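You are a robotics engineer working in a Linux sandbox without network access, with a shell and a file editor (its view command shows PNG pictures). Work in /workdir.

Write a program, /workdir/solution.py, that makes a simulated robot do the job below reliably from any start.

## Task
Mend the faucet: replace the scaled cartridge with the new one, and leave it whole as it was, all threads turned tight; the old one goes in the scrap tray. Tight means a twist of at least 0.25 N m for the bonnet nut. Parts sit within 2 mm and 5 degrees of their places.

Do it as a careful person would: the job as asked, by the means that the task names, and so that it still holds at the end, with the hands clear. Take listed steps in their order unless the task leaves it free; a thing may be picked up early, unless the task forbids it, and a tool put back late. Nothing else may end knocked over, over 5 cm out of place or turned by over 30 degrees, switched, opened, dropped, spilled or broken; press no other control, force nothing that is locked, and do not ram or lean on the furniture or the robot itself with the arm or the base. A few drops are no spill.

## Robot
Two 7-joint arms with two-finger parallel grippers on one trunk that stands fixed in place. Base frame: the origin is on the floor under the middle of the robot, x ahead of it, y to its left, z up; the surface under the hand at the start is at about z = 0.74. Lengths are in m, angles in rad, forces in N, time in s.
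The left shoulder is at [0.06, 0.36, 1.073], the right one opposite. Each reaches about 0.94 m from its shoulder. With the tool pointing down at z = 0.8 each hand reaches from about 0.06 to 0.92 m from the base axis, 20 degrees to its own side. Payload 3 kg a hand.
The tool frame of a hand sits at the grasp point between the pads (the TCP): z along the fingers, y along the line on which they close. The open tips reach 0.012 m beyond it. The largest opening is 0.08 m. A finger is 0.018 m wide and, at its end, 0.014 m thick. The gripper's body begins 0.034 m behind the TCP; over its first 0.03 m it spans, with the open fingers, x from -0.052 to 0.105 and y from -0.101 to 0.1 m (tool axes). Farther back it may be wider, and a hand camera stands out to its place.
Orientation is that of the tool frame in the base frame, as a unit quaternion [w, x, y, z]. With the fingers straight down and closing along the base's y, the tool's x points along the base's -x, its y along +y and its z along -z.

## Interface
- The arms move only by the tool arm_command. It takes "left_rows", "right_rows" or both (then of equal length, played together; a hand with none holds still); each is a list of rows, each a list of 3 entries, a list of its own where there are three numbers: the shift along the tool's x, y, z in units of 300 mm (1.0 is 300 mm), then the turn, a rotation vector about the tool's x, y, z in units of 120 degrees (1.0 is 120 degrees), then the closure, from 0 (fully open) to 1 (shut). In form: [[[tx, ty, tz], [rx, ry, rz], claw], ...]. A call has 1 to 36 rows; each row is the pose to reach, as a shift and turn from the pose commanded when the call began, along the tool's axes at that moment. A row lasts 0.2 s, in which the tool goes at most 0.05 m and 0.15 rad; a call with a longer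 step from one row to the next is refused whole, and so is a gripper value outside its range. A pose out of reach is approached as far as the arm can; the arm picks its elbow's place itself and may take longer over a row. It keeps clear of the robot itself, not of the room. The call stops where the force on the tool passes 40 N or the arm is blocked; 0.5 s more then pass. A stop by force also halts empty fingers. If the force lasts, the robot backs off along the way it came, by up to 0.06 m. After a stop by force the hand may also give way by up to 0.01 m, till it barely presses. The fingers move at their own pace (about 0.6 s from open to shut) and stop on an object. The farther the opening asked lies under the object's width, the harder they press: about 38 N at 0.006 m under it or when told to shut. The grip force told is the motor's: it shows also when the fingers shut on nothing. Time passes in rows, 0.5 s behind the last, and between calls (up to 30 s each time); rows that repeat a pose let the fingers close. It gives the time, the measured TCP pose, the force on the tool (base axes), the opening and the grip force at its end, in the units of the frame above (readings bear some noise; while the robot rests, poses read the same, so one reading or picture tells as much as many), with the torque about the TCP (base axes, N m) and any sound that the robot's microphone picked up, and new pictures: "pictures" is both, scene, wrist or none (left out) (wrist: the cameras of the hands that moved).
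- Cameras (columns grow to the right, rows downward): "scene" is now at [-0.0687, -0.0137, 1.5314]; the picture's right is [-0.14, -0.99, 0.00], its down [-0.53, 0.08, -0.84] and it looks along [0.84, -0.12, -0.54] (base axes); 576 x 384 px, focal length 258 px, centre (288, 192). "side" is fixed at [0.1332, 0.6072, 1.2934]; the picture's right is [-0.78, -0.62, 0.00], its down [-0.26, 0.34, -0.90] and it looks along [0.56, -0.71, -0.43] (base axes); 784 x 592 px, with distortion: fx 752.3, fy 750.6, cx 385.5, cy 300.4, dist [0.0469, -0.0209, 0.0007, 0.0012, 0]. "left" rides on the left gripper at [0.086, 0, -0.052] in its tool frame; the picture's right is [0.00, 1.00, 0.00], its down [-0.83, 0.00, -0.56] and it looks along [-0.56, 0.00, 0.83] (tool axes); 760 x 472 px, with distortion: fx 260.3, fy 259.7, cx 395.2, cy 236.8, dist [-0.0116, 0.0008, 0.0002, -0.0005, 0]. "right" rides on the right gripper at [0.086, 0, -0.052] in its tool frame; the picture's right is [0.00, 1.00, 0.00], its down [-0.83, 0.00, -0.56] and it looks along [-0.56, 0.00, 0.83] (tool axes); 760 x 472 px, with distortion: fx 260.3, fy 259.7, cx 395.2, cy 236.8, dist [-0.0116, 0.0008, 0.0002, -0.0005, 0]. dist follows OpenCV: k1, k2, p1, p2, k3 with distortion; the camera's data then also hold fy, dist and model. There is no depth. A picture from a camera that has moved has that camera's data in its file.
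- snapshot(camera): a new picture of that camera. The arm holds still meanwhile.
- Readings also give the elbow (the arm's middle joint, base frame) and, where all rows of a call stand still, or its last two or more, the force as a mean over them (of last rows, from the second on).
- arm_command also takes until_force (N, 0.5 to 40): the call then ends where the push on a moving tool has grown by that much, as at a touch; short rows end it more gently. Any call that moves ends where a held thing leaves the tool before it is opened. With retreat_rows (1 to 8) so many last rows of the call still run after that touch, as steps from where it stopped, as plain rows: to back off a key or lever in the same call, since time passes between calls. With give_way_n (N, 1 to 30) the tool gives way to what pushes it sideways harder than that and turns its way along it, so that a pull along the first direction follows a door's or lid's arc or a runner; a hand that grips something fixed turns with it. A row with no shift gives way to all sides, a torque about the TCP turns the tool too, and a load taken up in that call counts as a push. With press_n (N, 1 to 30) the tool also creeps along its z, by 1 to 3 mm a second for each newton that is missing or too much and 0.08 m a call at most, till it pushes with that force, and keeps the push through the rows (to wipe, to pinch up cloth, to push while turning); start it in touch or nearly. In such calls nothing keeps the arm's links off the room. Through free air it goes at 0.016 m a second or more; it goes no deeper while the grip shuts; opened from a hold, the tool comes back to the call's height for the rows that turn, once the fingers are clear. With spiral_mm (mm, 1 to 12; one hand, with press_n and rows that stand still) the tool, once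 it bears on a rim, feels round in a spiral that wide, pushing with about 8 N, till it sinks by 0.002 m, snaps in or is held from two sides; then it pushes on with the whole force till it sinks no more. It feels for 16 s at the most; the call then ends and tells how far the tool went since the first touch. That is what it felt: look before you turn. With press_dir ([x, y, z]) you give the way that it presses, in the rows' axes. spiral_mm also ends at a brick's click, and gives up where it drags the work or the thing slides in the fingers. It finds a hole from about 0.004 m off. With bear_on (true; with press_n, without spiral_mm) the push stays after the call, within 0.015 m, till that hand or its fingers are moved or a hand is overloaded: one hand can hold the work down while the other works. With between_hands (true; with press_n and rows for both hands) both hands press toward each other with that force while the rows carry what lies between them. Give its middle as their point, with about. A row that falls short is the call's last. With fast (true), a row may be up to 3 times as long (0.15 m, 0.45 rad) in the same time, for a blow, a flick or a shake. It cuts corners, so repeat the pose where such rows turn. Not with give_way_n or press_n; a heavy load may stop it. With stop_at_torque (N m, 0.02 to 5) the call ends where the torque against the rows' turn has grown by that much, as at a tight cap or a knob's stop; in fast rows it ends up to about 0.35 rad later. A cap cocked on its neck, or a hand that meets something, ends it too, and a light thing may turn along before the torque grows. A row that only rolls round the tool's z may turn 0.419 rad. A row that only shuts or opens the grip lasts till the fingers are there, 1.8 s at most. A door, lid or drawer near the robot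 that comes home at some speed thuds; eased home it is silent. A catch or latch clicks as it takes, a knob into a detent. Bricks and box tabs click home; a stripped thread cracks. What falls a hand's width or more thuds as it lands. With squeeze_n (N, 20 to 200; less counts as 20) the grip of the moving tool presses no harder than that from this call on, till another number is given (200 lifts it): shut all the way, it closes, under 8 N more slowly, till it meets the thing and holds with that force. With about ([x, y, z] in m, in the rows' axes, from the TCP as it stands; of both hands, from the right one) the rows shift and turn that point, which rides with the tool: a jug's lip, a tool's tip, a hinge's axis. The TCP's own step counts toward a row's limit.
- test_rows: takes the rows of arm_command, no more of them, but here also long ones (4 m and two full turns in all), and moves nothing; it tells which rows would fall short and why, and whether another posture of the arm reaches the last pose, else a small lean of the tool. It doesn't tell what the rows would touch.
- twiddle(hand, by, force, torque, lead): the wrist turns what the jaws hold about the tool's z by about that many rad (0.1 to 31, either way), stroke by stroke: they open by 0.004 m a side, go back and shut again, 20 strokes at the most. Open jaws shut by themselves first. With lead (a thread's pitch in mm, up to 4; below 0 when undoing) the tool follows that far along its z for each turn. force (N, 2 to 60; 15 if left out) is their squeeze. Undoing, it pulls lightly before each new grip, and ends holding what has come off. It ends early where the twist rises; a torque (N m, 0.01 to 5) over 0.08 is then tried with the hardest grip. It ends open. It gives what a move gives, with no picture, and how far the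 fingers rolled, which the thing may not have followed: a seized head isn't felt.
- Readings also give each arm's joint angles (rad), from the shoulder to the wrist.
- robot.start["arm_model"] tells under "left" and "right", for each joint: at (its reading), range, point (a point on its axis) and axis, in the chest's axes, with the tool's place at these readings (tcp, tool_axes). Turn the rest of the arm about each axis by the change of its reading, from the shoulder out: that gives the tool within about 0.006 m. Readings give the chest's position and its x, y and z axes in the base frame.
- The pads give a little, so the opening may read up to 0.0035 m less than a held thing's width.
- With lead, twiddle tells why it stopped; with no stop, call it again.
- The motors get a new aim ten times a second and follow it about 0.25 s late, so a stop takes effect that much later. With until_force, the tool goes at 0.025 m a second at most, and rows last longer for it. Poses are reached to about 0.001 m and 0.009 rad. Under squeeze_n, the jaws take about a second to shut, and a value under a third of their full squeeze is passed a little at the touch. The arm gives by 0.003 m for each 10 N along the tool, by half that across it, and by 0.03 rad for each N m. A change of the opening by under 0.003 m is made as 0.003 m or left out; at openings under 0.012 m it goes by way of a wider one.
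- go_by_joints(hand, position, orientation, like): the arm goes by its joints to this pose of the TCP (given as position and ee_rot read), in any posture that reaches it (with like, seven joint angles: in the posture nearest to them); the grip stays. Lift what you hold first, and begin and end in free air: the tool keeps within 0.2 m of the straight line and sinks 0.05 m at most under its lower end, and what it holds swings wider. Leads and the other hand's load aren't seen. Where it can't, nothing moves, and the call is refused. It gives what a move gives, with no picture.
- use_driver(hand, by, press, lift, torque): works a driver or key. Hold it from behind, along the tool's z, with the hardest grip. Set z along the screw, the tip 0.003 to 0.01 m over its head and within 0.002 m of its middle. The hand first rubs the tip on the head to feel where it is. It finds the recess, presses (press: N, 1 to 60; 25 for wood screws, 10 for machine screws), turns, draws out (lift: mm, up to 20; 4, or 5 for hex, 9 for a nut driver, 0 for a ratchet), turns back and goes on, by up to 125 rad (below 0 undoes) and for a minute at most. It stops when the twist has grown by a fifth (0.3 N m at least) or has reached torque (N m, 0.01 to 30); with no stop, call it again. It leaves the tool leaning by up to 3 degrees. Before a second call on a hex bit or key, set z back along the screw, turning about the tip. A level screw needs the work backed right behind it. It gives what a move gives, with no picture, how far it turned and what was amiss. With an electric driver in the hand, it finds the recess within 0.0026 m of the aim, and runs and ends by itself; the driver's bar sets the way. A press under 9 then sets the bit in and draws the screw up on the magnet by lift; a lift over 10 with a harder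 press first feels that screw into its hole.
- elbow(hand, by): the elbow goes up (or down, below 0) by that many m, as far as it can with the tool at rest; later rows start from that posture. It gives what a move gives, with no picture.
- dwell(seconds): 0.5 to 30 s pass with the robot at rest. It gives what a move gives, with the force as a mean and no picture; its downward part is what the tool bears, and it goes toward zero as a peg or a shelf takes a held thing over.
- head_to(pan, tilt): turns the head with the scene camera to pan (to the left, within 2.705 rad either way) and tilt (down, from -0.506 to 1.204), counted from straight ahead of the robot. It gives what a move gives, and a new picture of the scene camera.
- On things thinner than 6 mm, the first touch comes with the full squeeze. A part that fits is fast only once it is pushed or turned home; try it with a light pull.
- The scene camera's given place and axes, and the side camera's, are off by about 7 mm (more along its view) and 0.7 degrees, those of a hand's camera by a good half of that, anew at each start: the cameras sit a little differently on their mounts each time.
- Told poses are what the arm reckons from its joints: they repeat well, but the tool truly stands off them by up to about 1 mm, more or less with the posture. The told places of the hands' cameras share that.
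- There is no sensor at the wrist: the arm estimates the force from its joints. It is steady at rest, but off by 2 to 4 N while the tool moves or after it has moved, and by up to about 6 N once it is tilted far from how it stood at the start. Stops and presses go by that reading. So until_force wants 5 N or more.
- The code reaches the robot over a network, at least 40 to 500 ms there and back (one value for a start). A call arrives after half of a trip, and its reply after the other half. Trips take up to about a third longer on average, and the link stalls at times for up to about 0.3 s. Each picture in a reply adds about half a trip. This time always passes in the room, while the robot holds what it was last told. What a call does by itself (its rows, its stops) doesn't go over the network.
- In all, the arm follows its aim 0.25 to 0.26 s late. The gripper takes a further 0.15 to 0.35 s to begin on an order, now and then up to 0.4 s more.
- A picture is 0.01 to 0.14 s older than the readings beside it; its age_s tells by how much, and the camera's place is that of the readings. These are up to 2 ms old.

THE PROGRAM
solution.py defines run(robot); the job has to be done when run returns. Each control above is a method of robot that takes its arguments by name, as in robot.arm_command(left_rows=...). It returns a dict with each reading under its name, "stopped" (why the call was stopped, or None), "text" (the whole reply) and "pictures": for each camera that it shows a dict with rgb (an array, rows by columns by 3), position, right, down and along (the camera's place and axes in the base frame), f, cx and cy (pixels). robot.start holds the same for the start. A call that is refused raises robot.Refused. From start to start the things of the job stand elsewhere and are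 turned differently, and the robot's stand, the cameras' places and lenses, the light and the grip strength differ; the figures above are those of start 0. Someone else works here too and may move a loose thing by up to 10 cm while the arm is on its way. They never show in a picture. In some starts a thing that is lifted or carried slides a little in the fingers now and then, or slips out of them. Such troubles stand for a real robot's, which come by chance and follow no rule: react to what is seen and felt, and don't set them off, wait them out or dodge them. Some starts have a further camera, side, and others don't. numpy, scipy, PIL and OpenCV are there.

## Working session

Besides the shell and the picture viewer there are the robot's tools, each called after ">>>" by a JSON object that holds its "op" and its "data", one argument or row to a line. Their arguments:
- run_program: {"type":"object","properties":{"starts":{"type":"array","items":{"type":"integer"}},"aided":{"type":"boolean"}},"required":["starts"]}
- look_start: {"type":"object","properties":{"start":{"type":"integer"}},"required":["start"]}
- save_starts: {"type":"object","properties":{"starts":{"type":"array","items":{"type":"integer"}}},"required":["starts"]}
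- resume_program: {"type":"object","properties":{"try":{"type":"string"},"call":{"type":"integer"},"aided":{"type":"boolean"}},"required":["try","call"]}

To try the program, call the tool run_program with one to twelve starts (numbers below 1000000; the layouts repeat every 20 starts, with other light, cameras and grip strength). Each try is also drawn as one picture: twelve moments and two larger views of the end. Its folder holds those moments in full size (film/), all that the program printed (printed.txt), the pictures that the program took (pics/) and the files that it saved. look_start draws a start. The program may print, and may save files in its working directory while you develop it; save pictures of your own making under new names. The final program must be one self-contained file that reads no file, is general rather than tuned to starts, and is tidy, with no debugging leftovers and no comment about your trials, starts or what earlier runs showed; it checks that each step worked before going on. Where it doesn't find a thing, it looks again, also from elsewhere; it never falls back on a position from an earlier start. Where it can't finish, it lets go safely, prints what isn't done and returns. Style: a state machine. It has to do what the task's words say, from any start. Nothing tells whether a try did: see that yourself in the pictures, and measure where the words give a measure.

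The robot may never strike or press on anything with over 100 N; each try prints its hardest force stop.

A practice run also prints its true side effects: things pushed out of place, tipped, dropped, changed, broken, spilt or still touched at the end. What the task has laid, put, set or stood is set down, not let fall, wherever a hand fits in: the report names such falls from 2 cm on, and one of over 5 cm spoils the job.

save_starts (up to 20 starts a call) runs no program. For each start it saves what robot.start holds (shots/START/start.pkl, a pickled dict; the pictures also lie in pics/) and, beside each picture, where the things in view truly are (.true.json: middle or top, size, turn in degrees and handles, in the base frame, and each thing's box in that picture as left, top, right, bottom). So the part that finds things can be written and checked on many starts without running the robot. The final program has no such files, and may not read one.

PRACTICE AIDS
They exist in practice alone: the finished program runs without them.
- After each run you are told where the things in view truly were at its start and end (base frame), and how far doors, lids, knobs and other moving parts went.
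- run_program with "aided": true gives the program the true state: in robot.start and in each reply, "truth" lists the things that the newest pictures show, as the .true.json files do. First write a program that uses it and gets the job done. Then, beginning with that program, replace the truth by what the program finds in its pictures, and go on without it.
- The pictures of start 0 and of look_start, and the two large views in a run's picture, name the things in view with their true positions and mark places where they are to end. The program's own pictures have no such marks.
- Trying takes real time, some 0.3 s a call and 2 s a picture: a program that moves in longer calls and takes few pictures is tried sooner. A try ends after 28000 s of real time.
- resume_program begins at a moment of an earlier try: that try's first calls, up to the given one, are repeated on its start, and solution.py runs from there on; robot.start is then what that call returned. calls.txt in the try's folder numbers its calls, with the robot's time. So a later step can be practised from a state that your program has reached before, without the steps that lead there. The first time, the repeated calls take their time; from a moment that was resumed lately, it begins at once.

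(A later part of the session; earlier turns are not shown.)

>>> {"op": "run_program", "data": {
  "starts": [80,81,82,83,84,85,86,87,88,89],
  "aided": true
}}

```text
start 80: the program ran to its end; ended at 974 s after 483 calls; force stops 0; side effects: none; picture: runs/040_start80/film.png
truly, at the start (base frame, m): new cartridge middle [0.633, -0.238, 0.785], turned -165.0 degrees; trim dome middle [0.632, -0.099, 0.852], turned -90.0 degrees; faucet handle middle [0.632, -0.073, 0.891], turned -90.0 degrees; scrap tray top [0.707, 0.223, 0.744], turned -83.0 degrees; scrap tray middle [0.707, 0.223, 0.755], turned -83.0 degrees; old faucet middle [0.632, -0.05, 0.797], turned -90.0 degrees; faucet parts board middle [0.64, -0.328, 0.746], turned -97.0 degrees
truly, at the end (base frame, m): new cartridge middle [0.63, -0.099, 0.858], turned -89.0 degrees; trim dome middle [0.632, -0.099, 0.852], turned -91.0 degrees; faucet handle middle [0.632, -0.073, 0.891], turned -90.0 degrees; scaled cartridge middle [0.701, 0.222, 0.777], turned -90.0 degrees; scrap tray top [0.707, 0.223, 0.744], turned -83.0 degrees
pull handle off: right hand lost its hold
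put new cartridge in: right hand lost its hold
screw bonnet nut tight: right hand lost its hold
screw bonnet nut tight: right hand lost its hold
screw bonnet nut tight: right hand lost its hold
The faucet is mended.
[t 974 calls 480 pics 104 cpu 152]

start 81: the program ran to its end; ended at 717 s after 313 calls; force stops 0; side effects: none; picture: runs/040_start81/film.png
truly, at the start (base frame, m): new cartridge middle [0.589, -0.225, 0.785], turned 111.0 degrees; trim dome middle [0.682, -0.099, 0.852], turned -90.0 degrees; faucet handle middle [0.682, -0.073, 0.891], turned -90.0 degrees; scrap tray top [0.679, 0.245, 0.744], turned -106.0 degrees; faucet parts board middle [0.693, -0.317, 0.746], turned -85.0 degrees; scrap tray middle [0.679, 0.245, 0.755], turned -106.0 degrees; old faucet middle [0.682, -0.05, 0.797], turned -90.0 degrees
truly, at the end (base frame, m): new cartridge middle [0.681, -0.099, 0.858], turned -90.0 degrees; bonnet nut middle [0.674, 0.09, 0.753], turned -33.0 degrees; trim dome middle [0.432, -0.139, 0.759], turned -91.0 degrees; faucet handle middle [0.513, -0.079, 0.756], turned -48.0 degrees; scaled cartridge middle [0.681, 0.246, 0.777], turned -90.0 degrees; scrap tray top [0.679, 0.245, 0.744], turned -106.0 degrees
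unscrew bonnet nut: right hand lost its hold
put new cartridge in: right hand lost its hold
put new cartridge in: right hand lost its hold
screw bonnet nut tight: there is no way to take bonnet nut
screw bonnet nut tight: there is no way to take bonnet nut
screw bonnet nut tight: there is no way to take bonnet nut
screw bonnet nut tight: there is no way to take bonnet nut
screw bonnet nut tight: there is no way to take bonnet nut
screw bonnet nut tight: there is no way to take bonnet nut
screw bonnet nut tight: there is no way to take bonnet nut
screw bonnet nut tight: there is no way to take bonnet nut
Not done: screw bonnet nut tight; press trim dome on; press handle on; check work.
[t 717 calls 310 pics 69 cpu 146]

start 82: the program ran to its end; ended at 792 s after 426 calls; force stops 0; side effects: none; picture: runs/040_start82/film.png
truly, at the start (base frame, m): new cartridge middle [0.714, -0.203, 0.785], turned 70.0 degrees; trim dome middle [0.732, -0.049, 0.852], turned -90.0 degrees; faucet handle middle [0.732, -0.023, 0.891], turned -90.0 degrees; scrap tray top [0.798, 0.286, 0.744], turned -75.0 degrees; scrap tray middle [0.798, 0.286, 0.755], turned -75.0 degrees; faucet parts board middle [0.745, -0.276, 0.746], turned -98.0 degrees; old faucet middle [0.732, 0.0, 0.797], turned -90.0 degrees
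truly, at the end (base frame, m): new cartridge middle [0.73, -0.049, 0.858], turned -91.0 degrees; trim dome middle [0.732, -0.049, 0.852], turned -91.0 degrees; faucet handle middle [0.732, -0.022, 0.889], turned -91.0 degrees; scaled cartridge middle [0.789, 0.277, 0.761], turned 60.0 degrees; scrap tray top [0.798, 0.286, 0.744], turned -75.0 degrees
pull handle off: right hand lost its hold
put scaled cartridge in scrap tray: left hand lost its hold
put scaled cartridge in scrap tray: left hand lost its hold
The faucet is mended.
[t 792 calls 423 pics 92 cpu 91]

start 83: the program ran to its end; ended at 800 s after 447 calls; force stops 0; side effects: none; picture: runs/040_start83/film.png
truly, at the start (base frame, m): new cartridge middle [0.716, -0.126, 0.759], turned -170.0 degrees; trim dome middle [0.632, -0.049, 0.852], turned -90.0 degrees; faucet handle middle [0.632, -0.023, 0.891], turned -90.0 degrees; scrap tray top [0.677, 0.289, 0.744], turned -76.0 degrees; faucet parts board middle [0.663, -0.305, 0.746], turned -80.0 degrees; old faucet middle [0.632, 0.0, 0.797], turned -90.0 degrees; scrap tray middle [0.677, 0.289, 0.755], turned -76.0 degrees; faucet leaflet middle [0.922, -0.25, 0.873], turned -90.0 degrees
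truly, at the end (base frame, m): new cartridge middle [0.63, -0.05, 0.858], turned -90.0 degrees; trim dome middle [0.632, -0.049, 0.852], turned -1.0 degrees; faucet handle middle [0.631, -0.023, 0.891], turned -89.0 degrees; scaled cartridge middle [0.679, 0.289, 0.777], turned -90.0 degrees; scrap tray top [0.677, 0.289, 0.744], turned -76.0 degrees
pull trim dome off: right hand lost its hold
unscrew bonnet nut: right hand lost its hold
press handle on: right hand lost its hold
The faucet is mended.
[t 800 calls 444 pics 95 cpu 117]

start 84: the program ran to its end; ended at 861 s after 493 calls; force stops 0; side effects: none; picture: runs/040_start84/film.png
truly, at the start (base frame, m): new cartridge middle [0.882, -0.181, 0.785], turned -16.0 degrees; trim dome middle [0.732, 0.001, 0.852], turned -90.0 degrees; faucet handle middle [0.732, 0.027, 0.891], turned -90.0 degrees; scaled cartridge middle [0.731, 0.001, 0.858], turned -90.0 degrees; scrap tray top [0.804, 0.313, 0.744], turned -84.0 degrees; old faucet middle [0.732, 0.05, 0.797], turned -90.0 degrees
truly, at the end (base frame, m): new cartridge middle [0.731, 0.001, 0.858], turned -90.0 degrees; trim dome middle [0.732, 0.001, 0.852], turned 151.0 degrees; faucet handle middle [0.732, 0.027, 0.891], turned -90.0 degrees; scaled cartridge middle [0.803, 0.313, 0.777], turned -90.0 degrees; scrap tray top [0.804, 0.313, 0.744], turned -84.0 degrees
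pull trim dome off: right hand lost its hold
put scaled cartridge in scrap tray: left hand lost its hold
put new cartridge in: right hand lost its hold
The faucet is mended.
[t 861 calls 490 pics 110 cpu 117]

start 85: the program ran to its end; ended at 1093 s after 548 calls; force stops 0; side effects: none; picture: runs/040_start85/film.png
truly, at the start (base frame, m): new cartridge middle [0.686, -0.206, 0.785], turned -81.0 degrees; trim dome middle [0.732, -0.049, 0.852], turned -90.0 degrees; faucet handle middle [0.732, -0.023, 0.891], turned -90.0 degrees; scrap tray top [0.793, 0.293, 0.744], turned -118.0 degrees; scrap tray middle [0.793, 0.293, 0.755], turned -118.0 degrees; old faucet middle [0.732, 0.0, 0.797], turned -90.0 degrees
truly, at the end (base frame, m): new cartridge middle [0.73, -0.049, 0.858], turned -90.0 degrees; trim dome middle [0.732, -0.049, 0.852], turned -93.0 degrees; faucet handle middle [0.566, -0.028, 0.756], turned -59.0 degrees; scaled cartridge middle [0.794, 0.292, 0.777], turned -90.0 degrees; scrap tray top [0.793, 0.293, 0.744], turned -118.0 degrees
pull handle off: right hand lost its hold
press handle on: handle can't be brought to its place
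press handle on: handle can't be brought to its place
press handle on: handle can't be brought to its place
press handle on: handle can't be brought to its place
press handle on: handle can't be brought to its place
press handle on: handle can't be brought to its place
press handle on: handle can't be brought to its place
press handle on: handle can't be brought to its place
Not done: press handle on; check work.
[t 1092 calls 547 pics 124 cpu 192]

start 86: the program ran to its end; ended at 864 s after 426 calls; force stops 0; side effects: none; picture: runs/040_start86/film.png
truly, at the start (base frame, m): new cartridge middle [0.725, -0.179, 0.785], turned 141.0 degrees; trim dome middle [0.682, -0.049, 0.852], turned -90.0 degrees; faucet handle middle [0.682, -0.023, 0.891], turned -90.0 degrees; scrap tray top [0.675, 0.295, 0.744], turned -80.0 degrees; scrap tray middle [0.675, 0.295, 0.755], turned -80.0 degrees; faucet parts board middle [0.697, -0.284, 0.746], turned -78.0 degrees; old faucet middle [0.682, 0.0, 0.797], turned -90.0 degrees
truly, at the end (base frame, m): new cartridge middle [0.681, -0.049, 0.858], turned -90.0 degrees; trim dome middle [0.682, -0.049, 0.852], turned -1.0 degrees; faucet handle middle [0.682, -0.023, 0.891], turned -89.0 degrees; scaled cartridge middle [0.673, 0.293, 0.76], turned -119.0 degrees; scrap tray top [0.675, 0.295, 0.744], turned -80.0 degrees
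unscrew bonnet nut: right hand lost its hold
put scaled cartridge in scrap tray: left hand lost its hold
press trim dome on: right hand lost its hold
The faucet is mended.
[t 864 calls 423 pics 92 cpu 93]

start 87: the program ran to its end; ended at 854 s after 449 calls; force stops 0; side effects: none; picture: runs/040_start87/film.png
truly, at the start (base frame, m): new cartridge middle [0.718, -0.228, 0.785], turned 152.0 degrees; trim dome middle [0.632, -0.049, 0.852], turned -90.0 degrees; faucet handle middle [0.632, -0.023, 0.891], turned -90.0 degrees; scrap tray top [0.627, 0.257, 0.744], turned -116.0 degrees; scrap tray middle [0.627, 0.257, 0.755], turned -116.0 degrees; faucet parts board middle [0.645, -0.305, 0.746], turned -72.0 degrees; faucet leaflet middle [0.919, -0.22, 0.873], turned -90.0 degrees; old faucet middle [0.632, 0.0, 0.797], turned -90.0 degrees
truly, at the end (base frame, m): new cartridge middle [0.63, -0.049, 0.858], turned -90.0 degrees; trim dome middle [0.632, -0.049, 0.852], turned -92.0 degrees; faucet handle middle [0.631, -0.023, 0.891], turned -88.0 degrees; scaled cartridge middle [0.628, 0.257, 0.777], turned -90.0 degrees; scrap tray top [0.627, 0.257, 0.744], turned -116.0 degrees
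put scaled cartridge in scrap tray: left hand lost its hold
press handle on: right hand lost its hold
press handle on: right hand lost its hold
The faucet is mended.
[t 854 calls 446 pics 97 cpu 113]

start 88: the program ran to its end; ended at 994 s after 528 calls; force stops 0; side effects: none; picture: runs/040_start88/film.png
truly, at the start (base frame, m): new cartridge middle [0.706, -0.274, 0.785], turned 96.0 degrees; trim dome middle [0.682, -0.049, 0.852], turned -90.0 degrees; faucet handle middle [0.682, -0.023, 0.891], turned -90.0 degrees; scrap tray top [0.689, 0.299, 0.744], turned -90.0 degrees; scrap tray middle [0.689, 0.299, 0.755], turned -90.0 degrees; faucet parts board middle [0.702, -0.275, 0.746], turned -90.0 degrees; old faucet middle [0.682, 0.0, 0.797], turned -90.0 degrees
truly, at the end (base frame, m): new cartridge middle [0.68, -0.049, 0.858], turned -90.0 degrees; trim dome middle [0.682, -0.049, 0.852], turned -90.0 degrees; faucet handle middle [0.682, -0.022, 0.889], turned -90.0 degrees; scaled cartridge middle [0.684, 0.302, 0.777], turned -90.0 degrees; scrap tray top [0.689, 0.299, 0.744], turned -90.0 degrees
unscrew bonnet nut: right hand lost its hold
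put scaled cartridge in scrap tray: left hand lost its hold
screw bonnet nut tight: right hand lost its hold
The faucet is mended.
[t 994 calls 525 pics 115 cpu 99]

start 89: the program ran to its end; ended at 1264 s after 475 calls; force stops 0; side effects: none; picture: runs/040_start89/film.png
truly, at the start (base frame, m): new cartridge middle [0.836, -0.174, 0.785], turned 86.0 degrees; trim dome middle [0.732, 0.001, 0.852], turned -90.0 degrees; faucet handle middle [0.732, 0.027, 0.891], turned -90.0 degrees; scrap tray top [0.766, 0.29, 0.744], turned -67.0 degrees; scrap tray middle [0.766, 0.29, 0.755], turned -67.0 degrees; faucet parts board middle [0.742, -0.252, 0.746], turned -98.0 degrees; old faucet middle [0.732, 0.05, 0.797], turned -90.0 degrees
truly, at the end (base frame, m): new cartridge middle [0.731, 0.001, 0.858], turned -90.0 degrees; bonnet nut middle [0.617, 0.066, 0.753], turned 165.0 degrees; trim dome middle [0.551, -0.011, 0.77], turned -81.0 degrees; faucet handle middle [0.57, 0.025, 0.756], turned -41.0 degrees; scaled cartridge middle [0.764, 0.291, 0.777], turned -90.0 degrees; scrap tray top [0.766, 0.29, 0.744], turned -67.0 degrees; old faucet middle [0.732, 0.05, 0.797], turned -90.0 degrees; scrap tray middle [0.766, 0.29, 0.755], turned -67.0 degrees; faucet parts board middle [0.742, -0.252, 0.746], turned -98.0 degrees
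pull trim dome off: right hand lost its hold
pull trim dome off: trim dome is not to be found
pull trim dome off: trim dome is not to be found
unscrew bonnet nut: right hand lost its hold
screw bonnet nut tight: right arm met something
     ~^^^^^^^^
  File "solution.py", line 1508, in shove
    self.travel(hand, start.raised(0.06), opening=0)
    ~~~~~~~~~~~^^^^^^^^^^^^^^^^^^^^^^^^^^^^^^^^^^^^^
  File "solution.py", line 1254, in travel
    hand.grip(opening)
    ~~~~~~~~~^^^^^^^^^
  File "solution.py", line 1196, in grip
    self.play([self.aim] * 2)
    ~~~~~~~~~^^^^^^^^^^^^^^^^
  File "solution.py", line 1131, in play
    reply = self.robot.arm_command(**self.rows(poses[:count]), **options)
  File "solution.py", line 1827, in f
    if s.calls > 1100 or _time.process_time() > 400: raise RuntimeError('DEV GUARD')
                                                     ^^^^^^^^^^^^^^^^^^^^^^^^^^^^^^^
RuntimeError: DEV GUARD

[t 1264 calls 473 pics 148 cpu 557]
```

```bash
cd /workdir && ls && wc -l src/*.py
```

```text
__pycache__
build.sh
chk.sh
devlib.py
dl.py
dv
ex
lg.sh
mk.sh
mont.py
pics
rep.py
runs
shots
solution.py
src
src_bak_033
start0
v
  304 src/a_shapes.py
   57 src/b_models.py
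  235 src/c_vision.py
  425 src/d_scene.py
  176 src/e_arm.py
  473 src/f_skills.py
  139 src/g_states.py
 1809 total
```

```bash
cd /workdir && cat src/a_shapes.py src/b_models.py
```

```text
"""Mend the faucet: strip it, swap the cartridge and build it up again.

Each hand's camera is first calibrated on its own fingertips.  Every thing is then found by
fitting the outline of a small solid model to the pictures: on the table, on the faucet and in
the fingers.  A state machine works through the job and checks each step.
"""
import collections
import contextlib
import copy
import enum
import functools
import itertools
import math

import cv2
import numpy as np
from scipy.spatial.transform import Rotation

MM = 0.001
X, Y, UP = np.eye(3)


# ---------------------------------------------------------------------------------------------
# Poses and solids
# ---------------------------------------------------------------------------------------------

def turn(vector):
    """Rotation matrix of a rotation vector."""
    return Rotation.from_rotvec(vector).as_matrix()


def turn_vector(matrix):
    return Rotation.from_matrix(matrix).as_rotvec()


def wrap(angle, period=2 * math.pi):
    return (angle + period / 2) % period - period / 2


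def unit(vectors):
    return vectors / (np.linalg.norm(vectors, axis=-1, keepdims=True) + 1e-12)


def heading(angle):
    return np.array([math.cos(angle), math.sin(angle), 0.0])


def bearing(vector):
    return math.atan2(vector[1], vector[0])


def round_about(count):
    return np.arange(count) * 2 * math.pi / count


class Pose:
    """A rigid frame: position p and axes R."""

    def __init__(self, p=(0, 0, 0), R=None):
        self.p = np.array(p, float)
        self.R = np.eye(3) if R is None else np.array(R, float)

    def __matmul__(self, other):
        return Pose(self.p + self.R @ other.p, self.R @ other.R)

    def inverse(self):
        return Pose(-self.p @ self.R, self.R.T)

    def to_world(self, points):
        return points @ self.R.T + self.p

    def to_local(self, points):
        return (points - self.p) @ self.R

    def shifted(self, shift):
        return Pose(self.p + shift, self.R)

    def turned(self, vector, about=None):
        about = self.p if about is None else about
        return Pose(about + turn(vector) @ (self.p - about), turn(vector) @ self.R)

    def raised(self, height):
        return self.shifted(height * UP)

    def backed(self, distance):
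        return self.shifted(-distance * self.R[:, 2])

    def rolled(self, angle):
        return Pose(self.p, self.R @ turn(angle * UP))

    def is_near(self, other, distance, angle):
        return np.linalg.norm(self.p - other.p) < distance and np.linalg.norm(turn_vector(self.R.T @ other.R)) < angle

    @property
    def yaw(self):
        return bearing(self.R[:, 0])

    @property
    def tilt(self):
        return math.acos(np.clip(self.R[2, 2], -1, 1))


def upright(p, yaw=0.0):
    return Pose(p, turn(yaw * UP))


def mean_pose(poses):
    axes = Rotation.from_matrix([pose.R for pose in poses]).mean().as_matrix()
    return Pose(np.mean([pose.p for pose in poses], axis=0), axes)


def hand_pose(p, yaw=0.0, pitch=0.0):
    """Fingers down.  At yaw 0 the camera is on the robot's side; pitch tips the fingers away from it."""
    return Pose(p, turn(yaw * UP) @ turn(-pitch * Y) @ np.diag([-1.0, 1.0, -1.0]))


def hand_yaw(pose):
    return bearing(np.cross(pose.R[:, 1], UP))


def hand_tilt(pose):
    return math.pi - pose.tilt


def crossing(points, eye, low, high):
    """Between which shares of its way each line from a point to the eye runs within a box."""
    way = eye - points + 1e-12
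    a, b = (low - points) / way, (high - points) / way
    return np.maximum(np.minimum(a, b).max(1), 0), np.minimum(np.maximum(a, b).min(1), 1)


class Lathe:
    """A solid of revolution about z.  The profile and the visible rings are (radius, z) in mm.

    From below it can be seen into, through a mouth of that radius.
    """

    def __init__(self, profile, rings=(), colour=None, mouth=0):
        self.r, self.z = np.array(profile, float).T * MM
        self.rings = np.array(rings, float).reshape(-1, 2) * MM
        self.colour, self.mouth = colour, mouth * MM
        rows = []
        for i in range(len(self.r) - 1):
            dr, dz = self.r[i + 1] - self.r[i], self.z[i + 1] - self.z[i]
            length = math.hypot(dr, dz)
            for s in np.linspace(0, 1, 2 + int(length / (2 * MM))):
                rows.append((self.r[i] + s * dr, self.z[i] + s * dz, dz / length, -dr / length))
        r, z, nr, nz = np.array(rows).T[:, :, None]
        angle = np.linspace(0, 2 * math.pi, 49)
        self.grid = np.stack(np.broadcast_arrays(r * np.cos(angle), r * np.sin(angle), z), -1)
        self.normal = np.stack(np.broadcast_arrays(nr * np.cos(angle), nr * np.sin(angle), nz), -1)

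    def holds(self, points, margin=0.0):
        z = points[..., 2]
        radius = np.hypot(points[..., 0], points[..., 1])
        nearest = np.clip(self.z[self.r.argmax()], z - margin, z + margin) if margin > 0 else z
        return ((z > self.z[0] - margin) & (z < self.z[-1] + margin)
                & (radius < np.interp(nearest, self.z, self.r) + margin))

    def hides(self, points, eye):
        corner = self.r.max() * (X + Y)
        enter, leave = crossing(points, eye, self.z[0] * UP - corner, self.z[-1] * UP + corner)
        shares = enter[:, None] + (leave - enter)[:, None] * np.linspace(0.03, 0.97, 14)
        rays = points[:, None] + shares[..., None] * (eye - points)[:, None]
        within = (eye[2] < 0) & (np.hypot(rays[..., 0], rays[..., 1]) < self.mouth).all(1)
        return (leave > enter) & ~within & self.holds(rays, -0.2 * MM).any(1)

    def skin(self):
        cap = [self.grid[end, :-1:4] * [share, share, 1] for end in (0, -1) for share in (0.6, 0.8)]
        return np.vstack([self.grid[::2, :-1:3].reshape(-1, 3), *cap])

    def edges(self, eye):
        """Points and tangents of the outline seen from eye, and of the rings."""
        facing = ((eye - self.grid) * self.normal).sum(-1)
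        points, tangents = [], []
        for angle_step in (0, 1):
            a = np.s_[:, :-1] if angle_step else np.s_[:-1]
            b = np.s_[:, 1:] if angle_step else np.s_[1:]
            flips = facing[a] * facing[b] < 0
            share = (facing[a][flips] / (facing[a][flips] - facing[b][flips]))[:, None]
            point = self.grid[a][flips] * (1 - share) + self.grid[b][flips] * share
            normal = self.normal[a][flips] * (1 - share) + self.normal[b][flips] * share
            points.append(point)
            tangents.append(np.cross(normal, eye - point))
        for r, z in self.rings:
            angle = np.linspace(0, 2 * math.pi, max(20, int(r / (0.35 * MM))), endpoint=False)
            points.append(np.c_[r * np.cos(angle), r * np.sin(angle), 0 * angle + z])
            tangents.append(np.c_[-np.sin(angle), np.cos(angle), 0 * angle])
        return np.vstack(points), unit(np.vstack(tangents))


class Box:
    """A box between two corners (mm), turned about its middle by a rotation vector."""

    def __init__(self, low, high, lean=(0, 0, 0), colour=None, step=2.5):
        low, high = np.array(low) * MM, np.array(high) * MM
        self.pose, self.half = Pose((low + high) / 2, turn(lean)), (high - low) / 2
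        self.colour, self.step = colour, step * MM
        points, tangents = [], []
        for axis in range(3):
            count = max(1, round(2 * self.half[axis] / self.step))
            along = np.outer(np.linspace(-1, 1, 2 * count + 1)[1::2], np.eye(3)[axis])
            for a in (-1, 1):
                for b in (-1, 1):
                    points.append((along + np.roll([0, a, b], axis)) * self.half)
                    tangents.append(np.tile(self.pose.R[:, axis], (count, 1)))
        self.points, self.tangents = self.pose.to_world(np.vstack(points)), np.vstack(tangents)

    def holds(self, points, margin=0.0):
        return (np.abs(self.pose.to_local(points)) < self.half + margin).all(-1)

    def hides(self, points, eye):
        half = self.half - 0.2 * MM
        enter, leave = crossing(self.pose.to_local(points), self.pose.to_local(eye), -half, half)
        return leave > enter

    def skin(self):
        ticks = [np.linspace(-1, 1, 2 + int(h / self.step)) for h in self.half]
        grid = np.stack(np.meshgrid(*ticks), -1).reshape(-1, 3)
        return self.pose.to_world(grid[np.abs(grid).max(1) == 1] * self.half)

    def edges(self, eye):
        return self.points, self.tangents


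class Wire:
    """Straight lines that show in a picture, given by their ends (mm)."""
    colour = None

    def __init__(self, lines):
        ends = np.array(lines, float) * MM
        shares = np.linspace(0.1, 0.9, 9)[:, None, None]
        self.points = (ends[:, 0] * (1 - shares) + ends[:, 1] * shares).reshape(-1, 3)
        self.tangents = np.tile(unit(ends[:, 1] - ends[:, 0]), (9, 1))

    def holds(self, points, margin=0.0):
        return np.zeros(len(points), bool)

    def hides(self, points, eye):
        return np.zeros(len(points), bool)

    def skin(self):
        return self.points

    def edges(self, eye):
        return self.points, self.tangents


class Placed:
    """A solid set at a pose within its model."""

    def __init__(self, solid, pose):
        self.solid, self.pose, self.colour = solid, pose, solid.colour

    def holds(self, points, margin=0.0):
        return self.solid.holds(self.pose.to_local(points), margin)

    def hides(self, points, eye):
        return self.solid.hides(self.pose.to_local(points), self.pose.to_local(eye))

    def skin(self):
        return self.pose.to_world(self.solid.skin())

    def edges(self, eye):
        points, tangents = self.solid.edges(self.pose.to_local(eye))
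        return self.pose.to_world(points), tangents @ self.pose.R.T


class Model:
    """A rigid thing made of solids."""

    def __init__(self, *solids):
        self.solids = solids
        self.skins = [s.skin() for s in solids]
        self.skin = np.vstack(self.skins)
        self.low, self.high = self.skin.min(0) - MM, self.skin.max(0) + MM
        self.middle = UP * (self.low + self.high) / 2

    def plus(self, other, pose):
        return Model(*self.solids, *[Placed(s, pose) for s in other.solids])

    def holds(self, points, margin=0.0):
        near = ((points > self.low - margin) & (points < self.high + margin)).all(-1)
        if near.any():
            some = points[near]
            near[near] = np.any([s.holds(some, margin) for s in self.solids], axis=0)
        return near

    def hides(self, points, eye):
        """Which of the points (model frame) the model covers when seen from eye."""
        enter, leave = crossing(points, eye, self.low, self.high)
        hidden = leave > enter
        if hidden.any():
            some = points[hidden]
            hidden[hidden] = np.any([s.hides(some, eye) for s in self.solids], axis=0)
        return hidden

    def outline(self, eye):
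        """Evenly spread visible edge points and their tangents, in the model frame."""
        points, tangents = map(np.vstack, zip(*[s.edges(eye) for s in self.solids]))
        cells = np.c_[np.round(points / (1.8 * MM)), np.abs(tangents[:, 2]) > 0.7]
        keep = np.unique(cells @ [1, 1e3, 1e6, 1e9], return_index=True)[1]
        keep = keep[~self.hides(points[keep], eye)]
        return points[keep], tangents[keep]


def rod(start, end, radius):
    """A round bar between two points (mm)."""
    start, way = np.array(start, float), np.subtract(end, start)
    length = np.linalg.norm(way)
    axes = turn(unit(np.cross(UP, way)) * math.acos(way[2] / length))
    return Placed(Lathe([(radius, 0), (radius, length)]), Pose(start * MM, axes))


def cartridge(body, trim):
    return Model(Lathe([(17.5, 0), (17.5, 34)], [(17.5, 0), (17.5, 34)], body),
                 Lathe([(12.7, 34), (12.7, 46.3)], [(12.7, 34), (12.7, 46.3)], trim),
                 Box((-4.5, -4.5, 46.3), (4.5, 4.5, 65), colour=trim),
                 Box((16, -4.3, 10.8), (20.6, 4.3, 32.2), colour=trim))


# Each model stands on its origin; its x points along the lever, the spout or the rib.
HANDLE = Model(Lathe([(21, 0), (21, 19.9), (19.9, 21.4), (13.3, 25.4), (6, 26.2)], [(21, 0), (6, 26.2)], "chrome"),
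               Box((15, -7, 18.7), (72, 7, 25.6), lean=(0, -0.205, 0), colour="chrome"),
               Wire([((x, y, -0.1), (-y, x, -0.1)) for x in (-4.6, 4.6) for y in (-4.6, 4.6)]))
DOME = Model(Lathe([(27.7, 0), (27.5, 28.2), (26.1, 34.1), (20.7, 38.5), (13.6, 39.4)],
                   [(25.8, 0), (27.7, 0), (13.6, 39.4)], "chrome", mouth=25))
NUT = Model(Lathe([(24.4, 0), (24.2, 26.4)], [(21.3, 0), (24.4, 0), (24.2, 26.4), (13.1, 26.4)], "brass", mouth=21))
NEW = cartridge("blue", "white")
OLD = cartridge("brown", "brown")
BODY = Model(Box((-84.5, -59.3, 0), (84.5, 59.3, 21.5), step=6),
             Lathe([(32.6, 21.5), (32.6, 28), (27.3, 30.6), (27.3, 92)], [(32.6, 21.5), (27.3, 30.6), (27.3, 92)]),
             Lathe([(21.3, 92), (21.3, 107.2)], [(21.3, 92), (21.3, 107.2), (18.5, 107.2)], "brass"),
             rod((25, 0, 49.6), (72, 0, 58), 10.7), rod((72, 0, 58), (136, 0, 101), 10.7))
SPOUT_END = Model(Box((125, -12, 70), (186, 12, 115), step=6))
BOARD = Model(Box((-105, -130, 0), (105, 130, 12), step=8))
TRAY = Model(Box((-60, -80, 0), (60, 80, 4), step=8),
             *[Box((x - 2, -80, 0), (x + 2, 80, 30), step=8) for x in (-58, 58)],
             *[Box((-60, y - 2, 0), (60, y + 2, 30), step=8) for y in (-78, 78)])
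LEAFLET = Model(Placed(Box((0, -210, 0), (40, 210, 282), step=12), Pose(R=turn(0.35 * Y))))


@functools.lru_cache(maxsize=None)
def gripper(width_mm):
    """The fingers and the hand's body in the tool frame."""
    fingers = []
    for side in (-1, 1):
        for x, near, far, top, bottom in ((9, 0, 14, -5, 12), (10, 8, 25, -16, -5), (11, 14, 36, -34, -16)):
            low, high = sorted(side * (width_mm / 2 + y) for y in (near, far))
            fingers.append(Box((-x, low, top), (x, high, bottom), step=3))
    return Model(*fingers, Box((-32, -101, -100), (32, 101, -34), step=6),
                 Box((-52, -60, -230), (52, 60, -44), step=8))


CAMERA_BODY = Model(Box((50, -22, -110), (105, 22, -56), step=6))

# The edges of the open fingertips as the hand's own camera sees them, in the tool frame.
FINGERTIPS = Model(Wire([[np.multiply(end, (1, side, 1)) for end in line] for side in (-1, 1) for line in (
    ((-8.5, 48.55, -4.6), (9.95, 48.55, -4.6)), ((9.95, 48.55, -4.6), (9.95, 48.7, 9.4)),
    ((9.95, 53.95, -4.6), (9.95, 53.95, 9.4)), ((9.95, 41.5, 9.4), (9.95, 53.95, 9.4)),
    ((-8.5, 41.5, -4.6), (-8.5, 48.55, -4.6)))]))
```

```bash
cd /workdir && cat src/c_vision.py
```

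```text
# ---------------------------------------------------------------------------------------------
# Pictures
# ---------------------------------------------------------------------------------------------

def told_pose(picture):
    u, _, v = np.linalg.svd(np.array([picture["right"], picture["down"], picture["along"]]).T)
    return Pose(picture["position"], u @ v)


class Camera:
    """The lens of a picture, at a pose."""

    def __init__(self, picture, pose):
        self.pose = pose
        self.focal = np.array([picture["f"], picture.get("fy", picture["f"])])
        self.centre = np.array([picture["cx"], picture["cy"]])
        self.dist = np.array(picture.get("dist", np.zeros(5)), float)

    def project(self, points):
        local = self.pose.to_local(points)
        depth = np.maximum(local[..., 2], 0.01)
        x, y = local[..., 0] / depth, local[..., 1] / depth
        k1, k2, p1, p2, k3 = self.dist
        r = np.minimum(x * x + y * y, 4.0)
        gain = 1 + r * (k1 + r * (k2 + r * k3))
        return np.stack([x * gain + 2 * p1 * x * y + p2 * (r + 2 * x * x),
                         y * gain + 2 * p2 * x * y + p1 * (r + 2 * y * y)], -1) * self.focal + self.centre

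    def on_plane(self, pixels, z):
        """Where the rays through the pixels meet the level z; None unless they all do."""
        flat = ((pixels - self.centre) / self.focal).reshape(-1, 1, 2)
        rays = np.c_[cv2.undistortPoints(flat, np.eye(3), self.dist)[:, 0], np.ones(len(flat))] @ self.pose.R.T
        return self.pose.p + rays * (z - self.pose.p[2]) / rays[:, 2:] if rays[:, 2].max() < -0.05 else None


# What each colour is, in terms of red over green, blue over green and brightness.
COLOURS = {
    "table": lambda r, b, light: (r < 1.03) & (b < 0.98) & (light > 25),
    "wood": lambda r, b, light: (r > 1.0) & (b > 0.5) & (b < r - 0.22) & (light > np.median(light)),
    "red": lambda r, b, light: (r > 1.55) & (b > 0.72),
    "blue": lambda r, b, light: (b > 1.22) & (b > 1.3 * r),
    "brown": lambda r, b, light: (r > 1.17) & (b > 0.36) & (b < 0.85),
    "brass": lambda r, b, light: (r > 1.0) & (b < 0.44 + 5 / light),
    "white": lambda r, b, light: (abs(r - 1.03) < 0.15) & (b > 0.8) & (b < 1.2) & (light > 0.8 * np.median(light)),
    "chrome": lambda r, b, light: (r > 0.7) & (r < 1.35) & (b > 0.52) & (b < 1.2),
    "shine": lambda r, b, light: (abs(r - 1.08) < 0.15) & (b > 0.8) & (b < 1.15) & (light > 1.3 * np.median(light)),
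}


class View:
    """One picture, with its camera and the known things (model, pose) that may block the sight."""

    def __init__(self, picture, camera_pose, blockers=()):
        self.camera, self.blockers = Camera(picture, camera_pose), list(blockers)
        self.rgb = cv2.GaussianBlur(np.asarray(picture["rgb"], np.float32), (0, 0), 0.7)
        red, green, blue = np.moveaxis(self.rgb, -1, 0)
        self.tone = np.dstack([(red + green + blue) / 3 + 20, 1.5 * (red - green), 1.2 * (blue - green)])
        self.limit = np.array(self.rgb.shape[1::-1]) - 3
        self.cache = {}

    def among(self, things):
        """The same view with further blockers."""
        other = copy.copy(self)
        other.blockers = self.blockers + list(things)
        return other

    def mask(self, colour):
        if colour not in self.cache:
            red, green, blue = np.moveaxis(self.rgb + 8, -1, 0)
            self.cache[colour] = np.uint8(COLOURS[colour](red / green, blue / green, green))
        return self.cache[colour]

    def blobs(self, colour, z, least, most, gap=3):
        """Patches of a colour whose area, taken to lie at the level z, is within bounds: (middle, rim)."""
        mask = cv2.morphologyEx(self.mask(colour), cv2.MORPH_OPEN, np.ones((2, 2), np.uint8))
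        mask = cv2.morphologyEx(mask, cv2.MORPH_CLOSE, np.ones((gap, gap), np.uint8))
        found = []
        for contour in cv2.findContours(mask, cv2.RETR_LIST, cv2.CHAIN_APPROX_NONE)[0]:
            rim = self.camera.on_plane(contour[:, 0], z) if cv2.contourArea(contour, True) < -6 else None
            if rim is not None and least < cv2.contourArea(np.float32(rim[:, :2])) < most:
                found.append((rim.mean(0), rim))
        return found

    def share_of(self, colour, points):
        """Which share of the points that show has a colour; None if hardly any shows."""
        pixels = np.round(self.camera.project(points[self.shows(points)])).astype(int)
        return float(self.mask(colour)[pixels[:, 1], pixels[:, 0]].mean()) if len(pixels) > 4 else None

    def colour_match(self, model, pose):
        """How well (0 to 1) the model's solids show their colours."""
        eye, shares = pose.to_local(self.camera.pose.p), []
        for solid, skin in zip(model.solids, model.skins):
            if solid.colour:
                skin = skin[~model.hides(skin, eye)]
                inward = skin + 0.15 * (skin.mean(0) - skin) if len(skin) else skin
                shares.append((self.share_of(solid.colour, pose.to_world(inward)), len(skin)))
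        shares = [(share, count) for share, count in shares if share is not None]
        return float(np.average([s for s, _ in shares], weights=[c for _, c in shares])) if shares else 0.0

    def shows(self, points):
        """Which points lie in the picture and are not hidden by a blocker."""
        pixels = self.camera.project(points)
        seen = ((pixels > 2) & (pixels < self.limit)).all(-1)
        seen &= self.camera.pose.to_local(points)[:, 2] > 0.02
        for model, pose in self.blockers:
            seen &= ~model.hides(pose.to_local(points), pose.to_local(self.camera.pose.p))
        return seen

    def outline(self, model, pose):
        """The model's visible edge points, their pixels and the edges' normals in the picture."""
        points, tangents = model.outline(pose.to_local(self.camera.pose.p))
        points, tangents = pose.to_world(points), tangents @ pose.R.T
        seen = self.shows(points)
        points, tangents = points[seen], tangents[seen]
        pixels = self.camera.project(points)
        along = unit(self.camera.project(points + 0.2 * MM * tangents) - pixels)
        return points, pixels, along[:, ::-1] * [1, -1]

    def edges_across(self, pixels, normals, reach):
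        """Offsets along each normal, and the strength (0 to 1) of an edge at each of them."""
        offsets = np.arange(-reach - 1.5, reach + 1.6, 0.5)
        across = pixels[:, None] + offsets[:, None] * normals[:, None]
        along = (normals[:, ::-1] * [1, -1])[:, None]
        lines = [sample(self.tone, across + k * along) for k in (-2, -1, 0, 1, 2)]
        tone = np.mean(lines, axis=0)
        slope = np.linalg.norm(tone[:, 4:] - tone[:, :-4], axis=-1)
        skew = np.linalg.norm(lines[3] - lines[1], axis=-1)[:, 3:-3]
        peak = slope[:, 1:-1]
        strength = peak ** 2 / (peak ** 2 + 2 * skew ** 2 + (0.08 * tone[:, 3:-3, 0]) ** 2)
        return offsets[3:-3], strength * ((peak >= slope[:, 2:]) & (peak >= slope[:, :-2]))

    def support(self, model, pose):
        """For each visible point of the model's outline, how well (0 to 1) it lies on an edge."""
        _, pixels, normals = self.outline(model, pose)
        if len(pixels) < 25:
            return np.zeros(1)
        offsets, strength = self.edges_across(pixels, normals, 2)
        return (strength * np.exp(-offsets ** 2 / 2)).max(1)

    def match(self, model, pose):
        return float(self.support(model, pose).mean())

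    def slopes(self):
        return [cv2.Sobel(self.tone, cv2.CV_32F, *order, scale=1 / 8) for order in ((1, 0), (0, 1))]

    def clutter(self, grid):
        """The points of a grid around which there are strong edges that no blocker accounts for."""
        edges = np.uint8(np.linalg.norm(np.dstack(self.slopes()), axis=2) > 0.1 * self.tone[..., 0])
        edges &= 1 - cv2.morphologyEx(self.mask("red"), cv2.MORPH_OPEN, np.ones((3, 3), np.uint8))
        for model, pose in self.blockers:
            points, tangents = model.outline(pose.to_local(self.camera.pose.p))
            dashes = pose.to_world(np.stack([points - 4 * MM * tangents, points + 4 * MM * tangents], 1))
            cv2.polylines(edges, np.int32(self.camera.project(dashes).round()), False, 0, 5)
        seen = self.shows(grid.reshape(-1, 3)).reshape(grid.shape[:2])
        density = cv2.GaussianBlur(sample(np.float32(edges), self.camera.project(grid)) * seen, (0, 0), 6)
        return grid[(density == cv2.dilate(density, np.ones((13, 13)))) & (density > 0.12)]

    def sweep(self, model, pose, shifts):
        """A rough match of the model's outline for each of many small shifts."""
        if "grain" not in self.cache:
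            dx, dy = self.slopes()
            xx, yy, xy = (cv2.GaussianBlur(m.sum(2), (0, 0), 0.8) for m in (dx * dx, dy * dy, dx * dy))
            grain = np.dstack([xx - yy, 2 * xy]) / (xx + yy + (0.025 * self.tone[..., 0]) ** 2)[..., None]
            self.cache["grain"] = cv2.GaussianBlur(grain, (0, 0), 0.8)
        points, _, normals = self.outline(model, pose)
        if len(points) < 25:
            return np.zeros(len(shifts))
        some = np.linspace(0, len(points) - 1, min(120, len(points))).astype(int)
        nx, ny = normals[some].T
        grain = sample(self.cache["grain"], self.camera.project(points[some] + shifts[:, None]))
        return (grain[..., 0] * (nx * nx - ny * ny) + grain[..., 1] * 2 * nx * ny).mean(1)


def lattice(spans, steps):
    """Shifts on a grid about zero; spans and steps in mm, one for each axis."""
    ticks = [np.arange(-(span // step), span // step + 1) * step for span, step in zip(spans, steps)]
    return np.stack(np.meshgrid(*ticks), -1).reshape(-1, 3) * MM


def sample(image, pixels):
    return cv2.remap(image, pixels.astype(np.float32), None, cv2.INTER_LINEAR, borderMode=cv2.BORDER_REPLICATE)


def fit(model, guess, views, shift, twist, axes=np.eye(3), reach=8):
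    """Pull a model's outline onto the edges of the views.

    shift (mm) and twist (degrees) tell, along and about the given axes, how far off the guess may be;
    reach is how many pixels away edges are looked for.
    """
    spread = np.r_[np.multiply(shift, MM), np.radians(twist)]
    pose, total = guess, np.zeros(6)
    for span in (reach, reach, max(3, reach // 2), 3):
        centre, levers, strengths = pose.to_world(model.middle), [], []
        for view in views:
            points, pixels, normals = view.outline(model, pose)
            if len(points):
                gain = np.stack([((view.camera.project(points + 0.1 * MM * axis) - pixels) * normals).sum(1)
                                 for axis in np.eye(3)], -1) / (0.1 * MM)
                levers.append(np.c_[gain @ axes, np.cross(points - centre, gain) @ axes] * spread)
                offsets, strength = view.edges_across(pixels, normals, span)
                strengths.append(strength)
        if not levers:
            break
        lever, strength, step = np.vstack(levers), np.vstack(strengths), np.zeros(6)
        for width in np.geomspace(span / 2, max(0.7, span / 6), 8):
            belief = strength * np.exp(-0.5 * ((offsets - (lever @ step)[:, None]) / width) ** 2)
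            belief /= 4 * (belief.sum(1, keepdims=True) + 0.3)
            step = np.linalg.solve(lever.T @ (belief.sum(1)[:, None] * lever) + np.eye(6),
                                   lever.T @ (belief @ offsets) - total)
        total += step
        step *= spread
        pose = pose.turned(axes @ step[3:], centre).shifted(axes @ step[:3])
    return pose


def seek(model, guesses, view, shifts, keep=3, **freedom):
    """Try each guess at each shift, fit the likeliest few and give the best: (match, pose)."""
    rough = []
    for guess in guesses:
        scores = view.sweep(model, guess, shifts)
        rough.append((scores.max(), guess.shifted(shifts[scores.argmax()])))
    rough.sort(key=lambda entry: -entry[0])
    poses = [fit(model, pose, [view], reach=5, **freedom) for _, pose in rough[:keep]]
    return max(((view.match(model, pose), pose) for pose in poses), key=lambda entry: entry[0])


def calibrate(picture, told):
    """The true place of a hand's camera in the tool frame, from the open fingertips: (match, pose)."""
    ray = unit(-told.p)
    axes = np.c_[Y, np.cross(ray, Y), ray]
    match, pose = seek(FINGERTIPS, [Pose()], View(picture, told), lattice((10, 12, 26), (0.8, 0.8, 2)) @ axes.T,
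                       shift=(2, 2, 3), twist=(0.3, 0.3, 0.3), axes=axes)
    return match, pose.inverse() @ told
```

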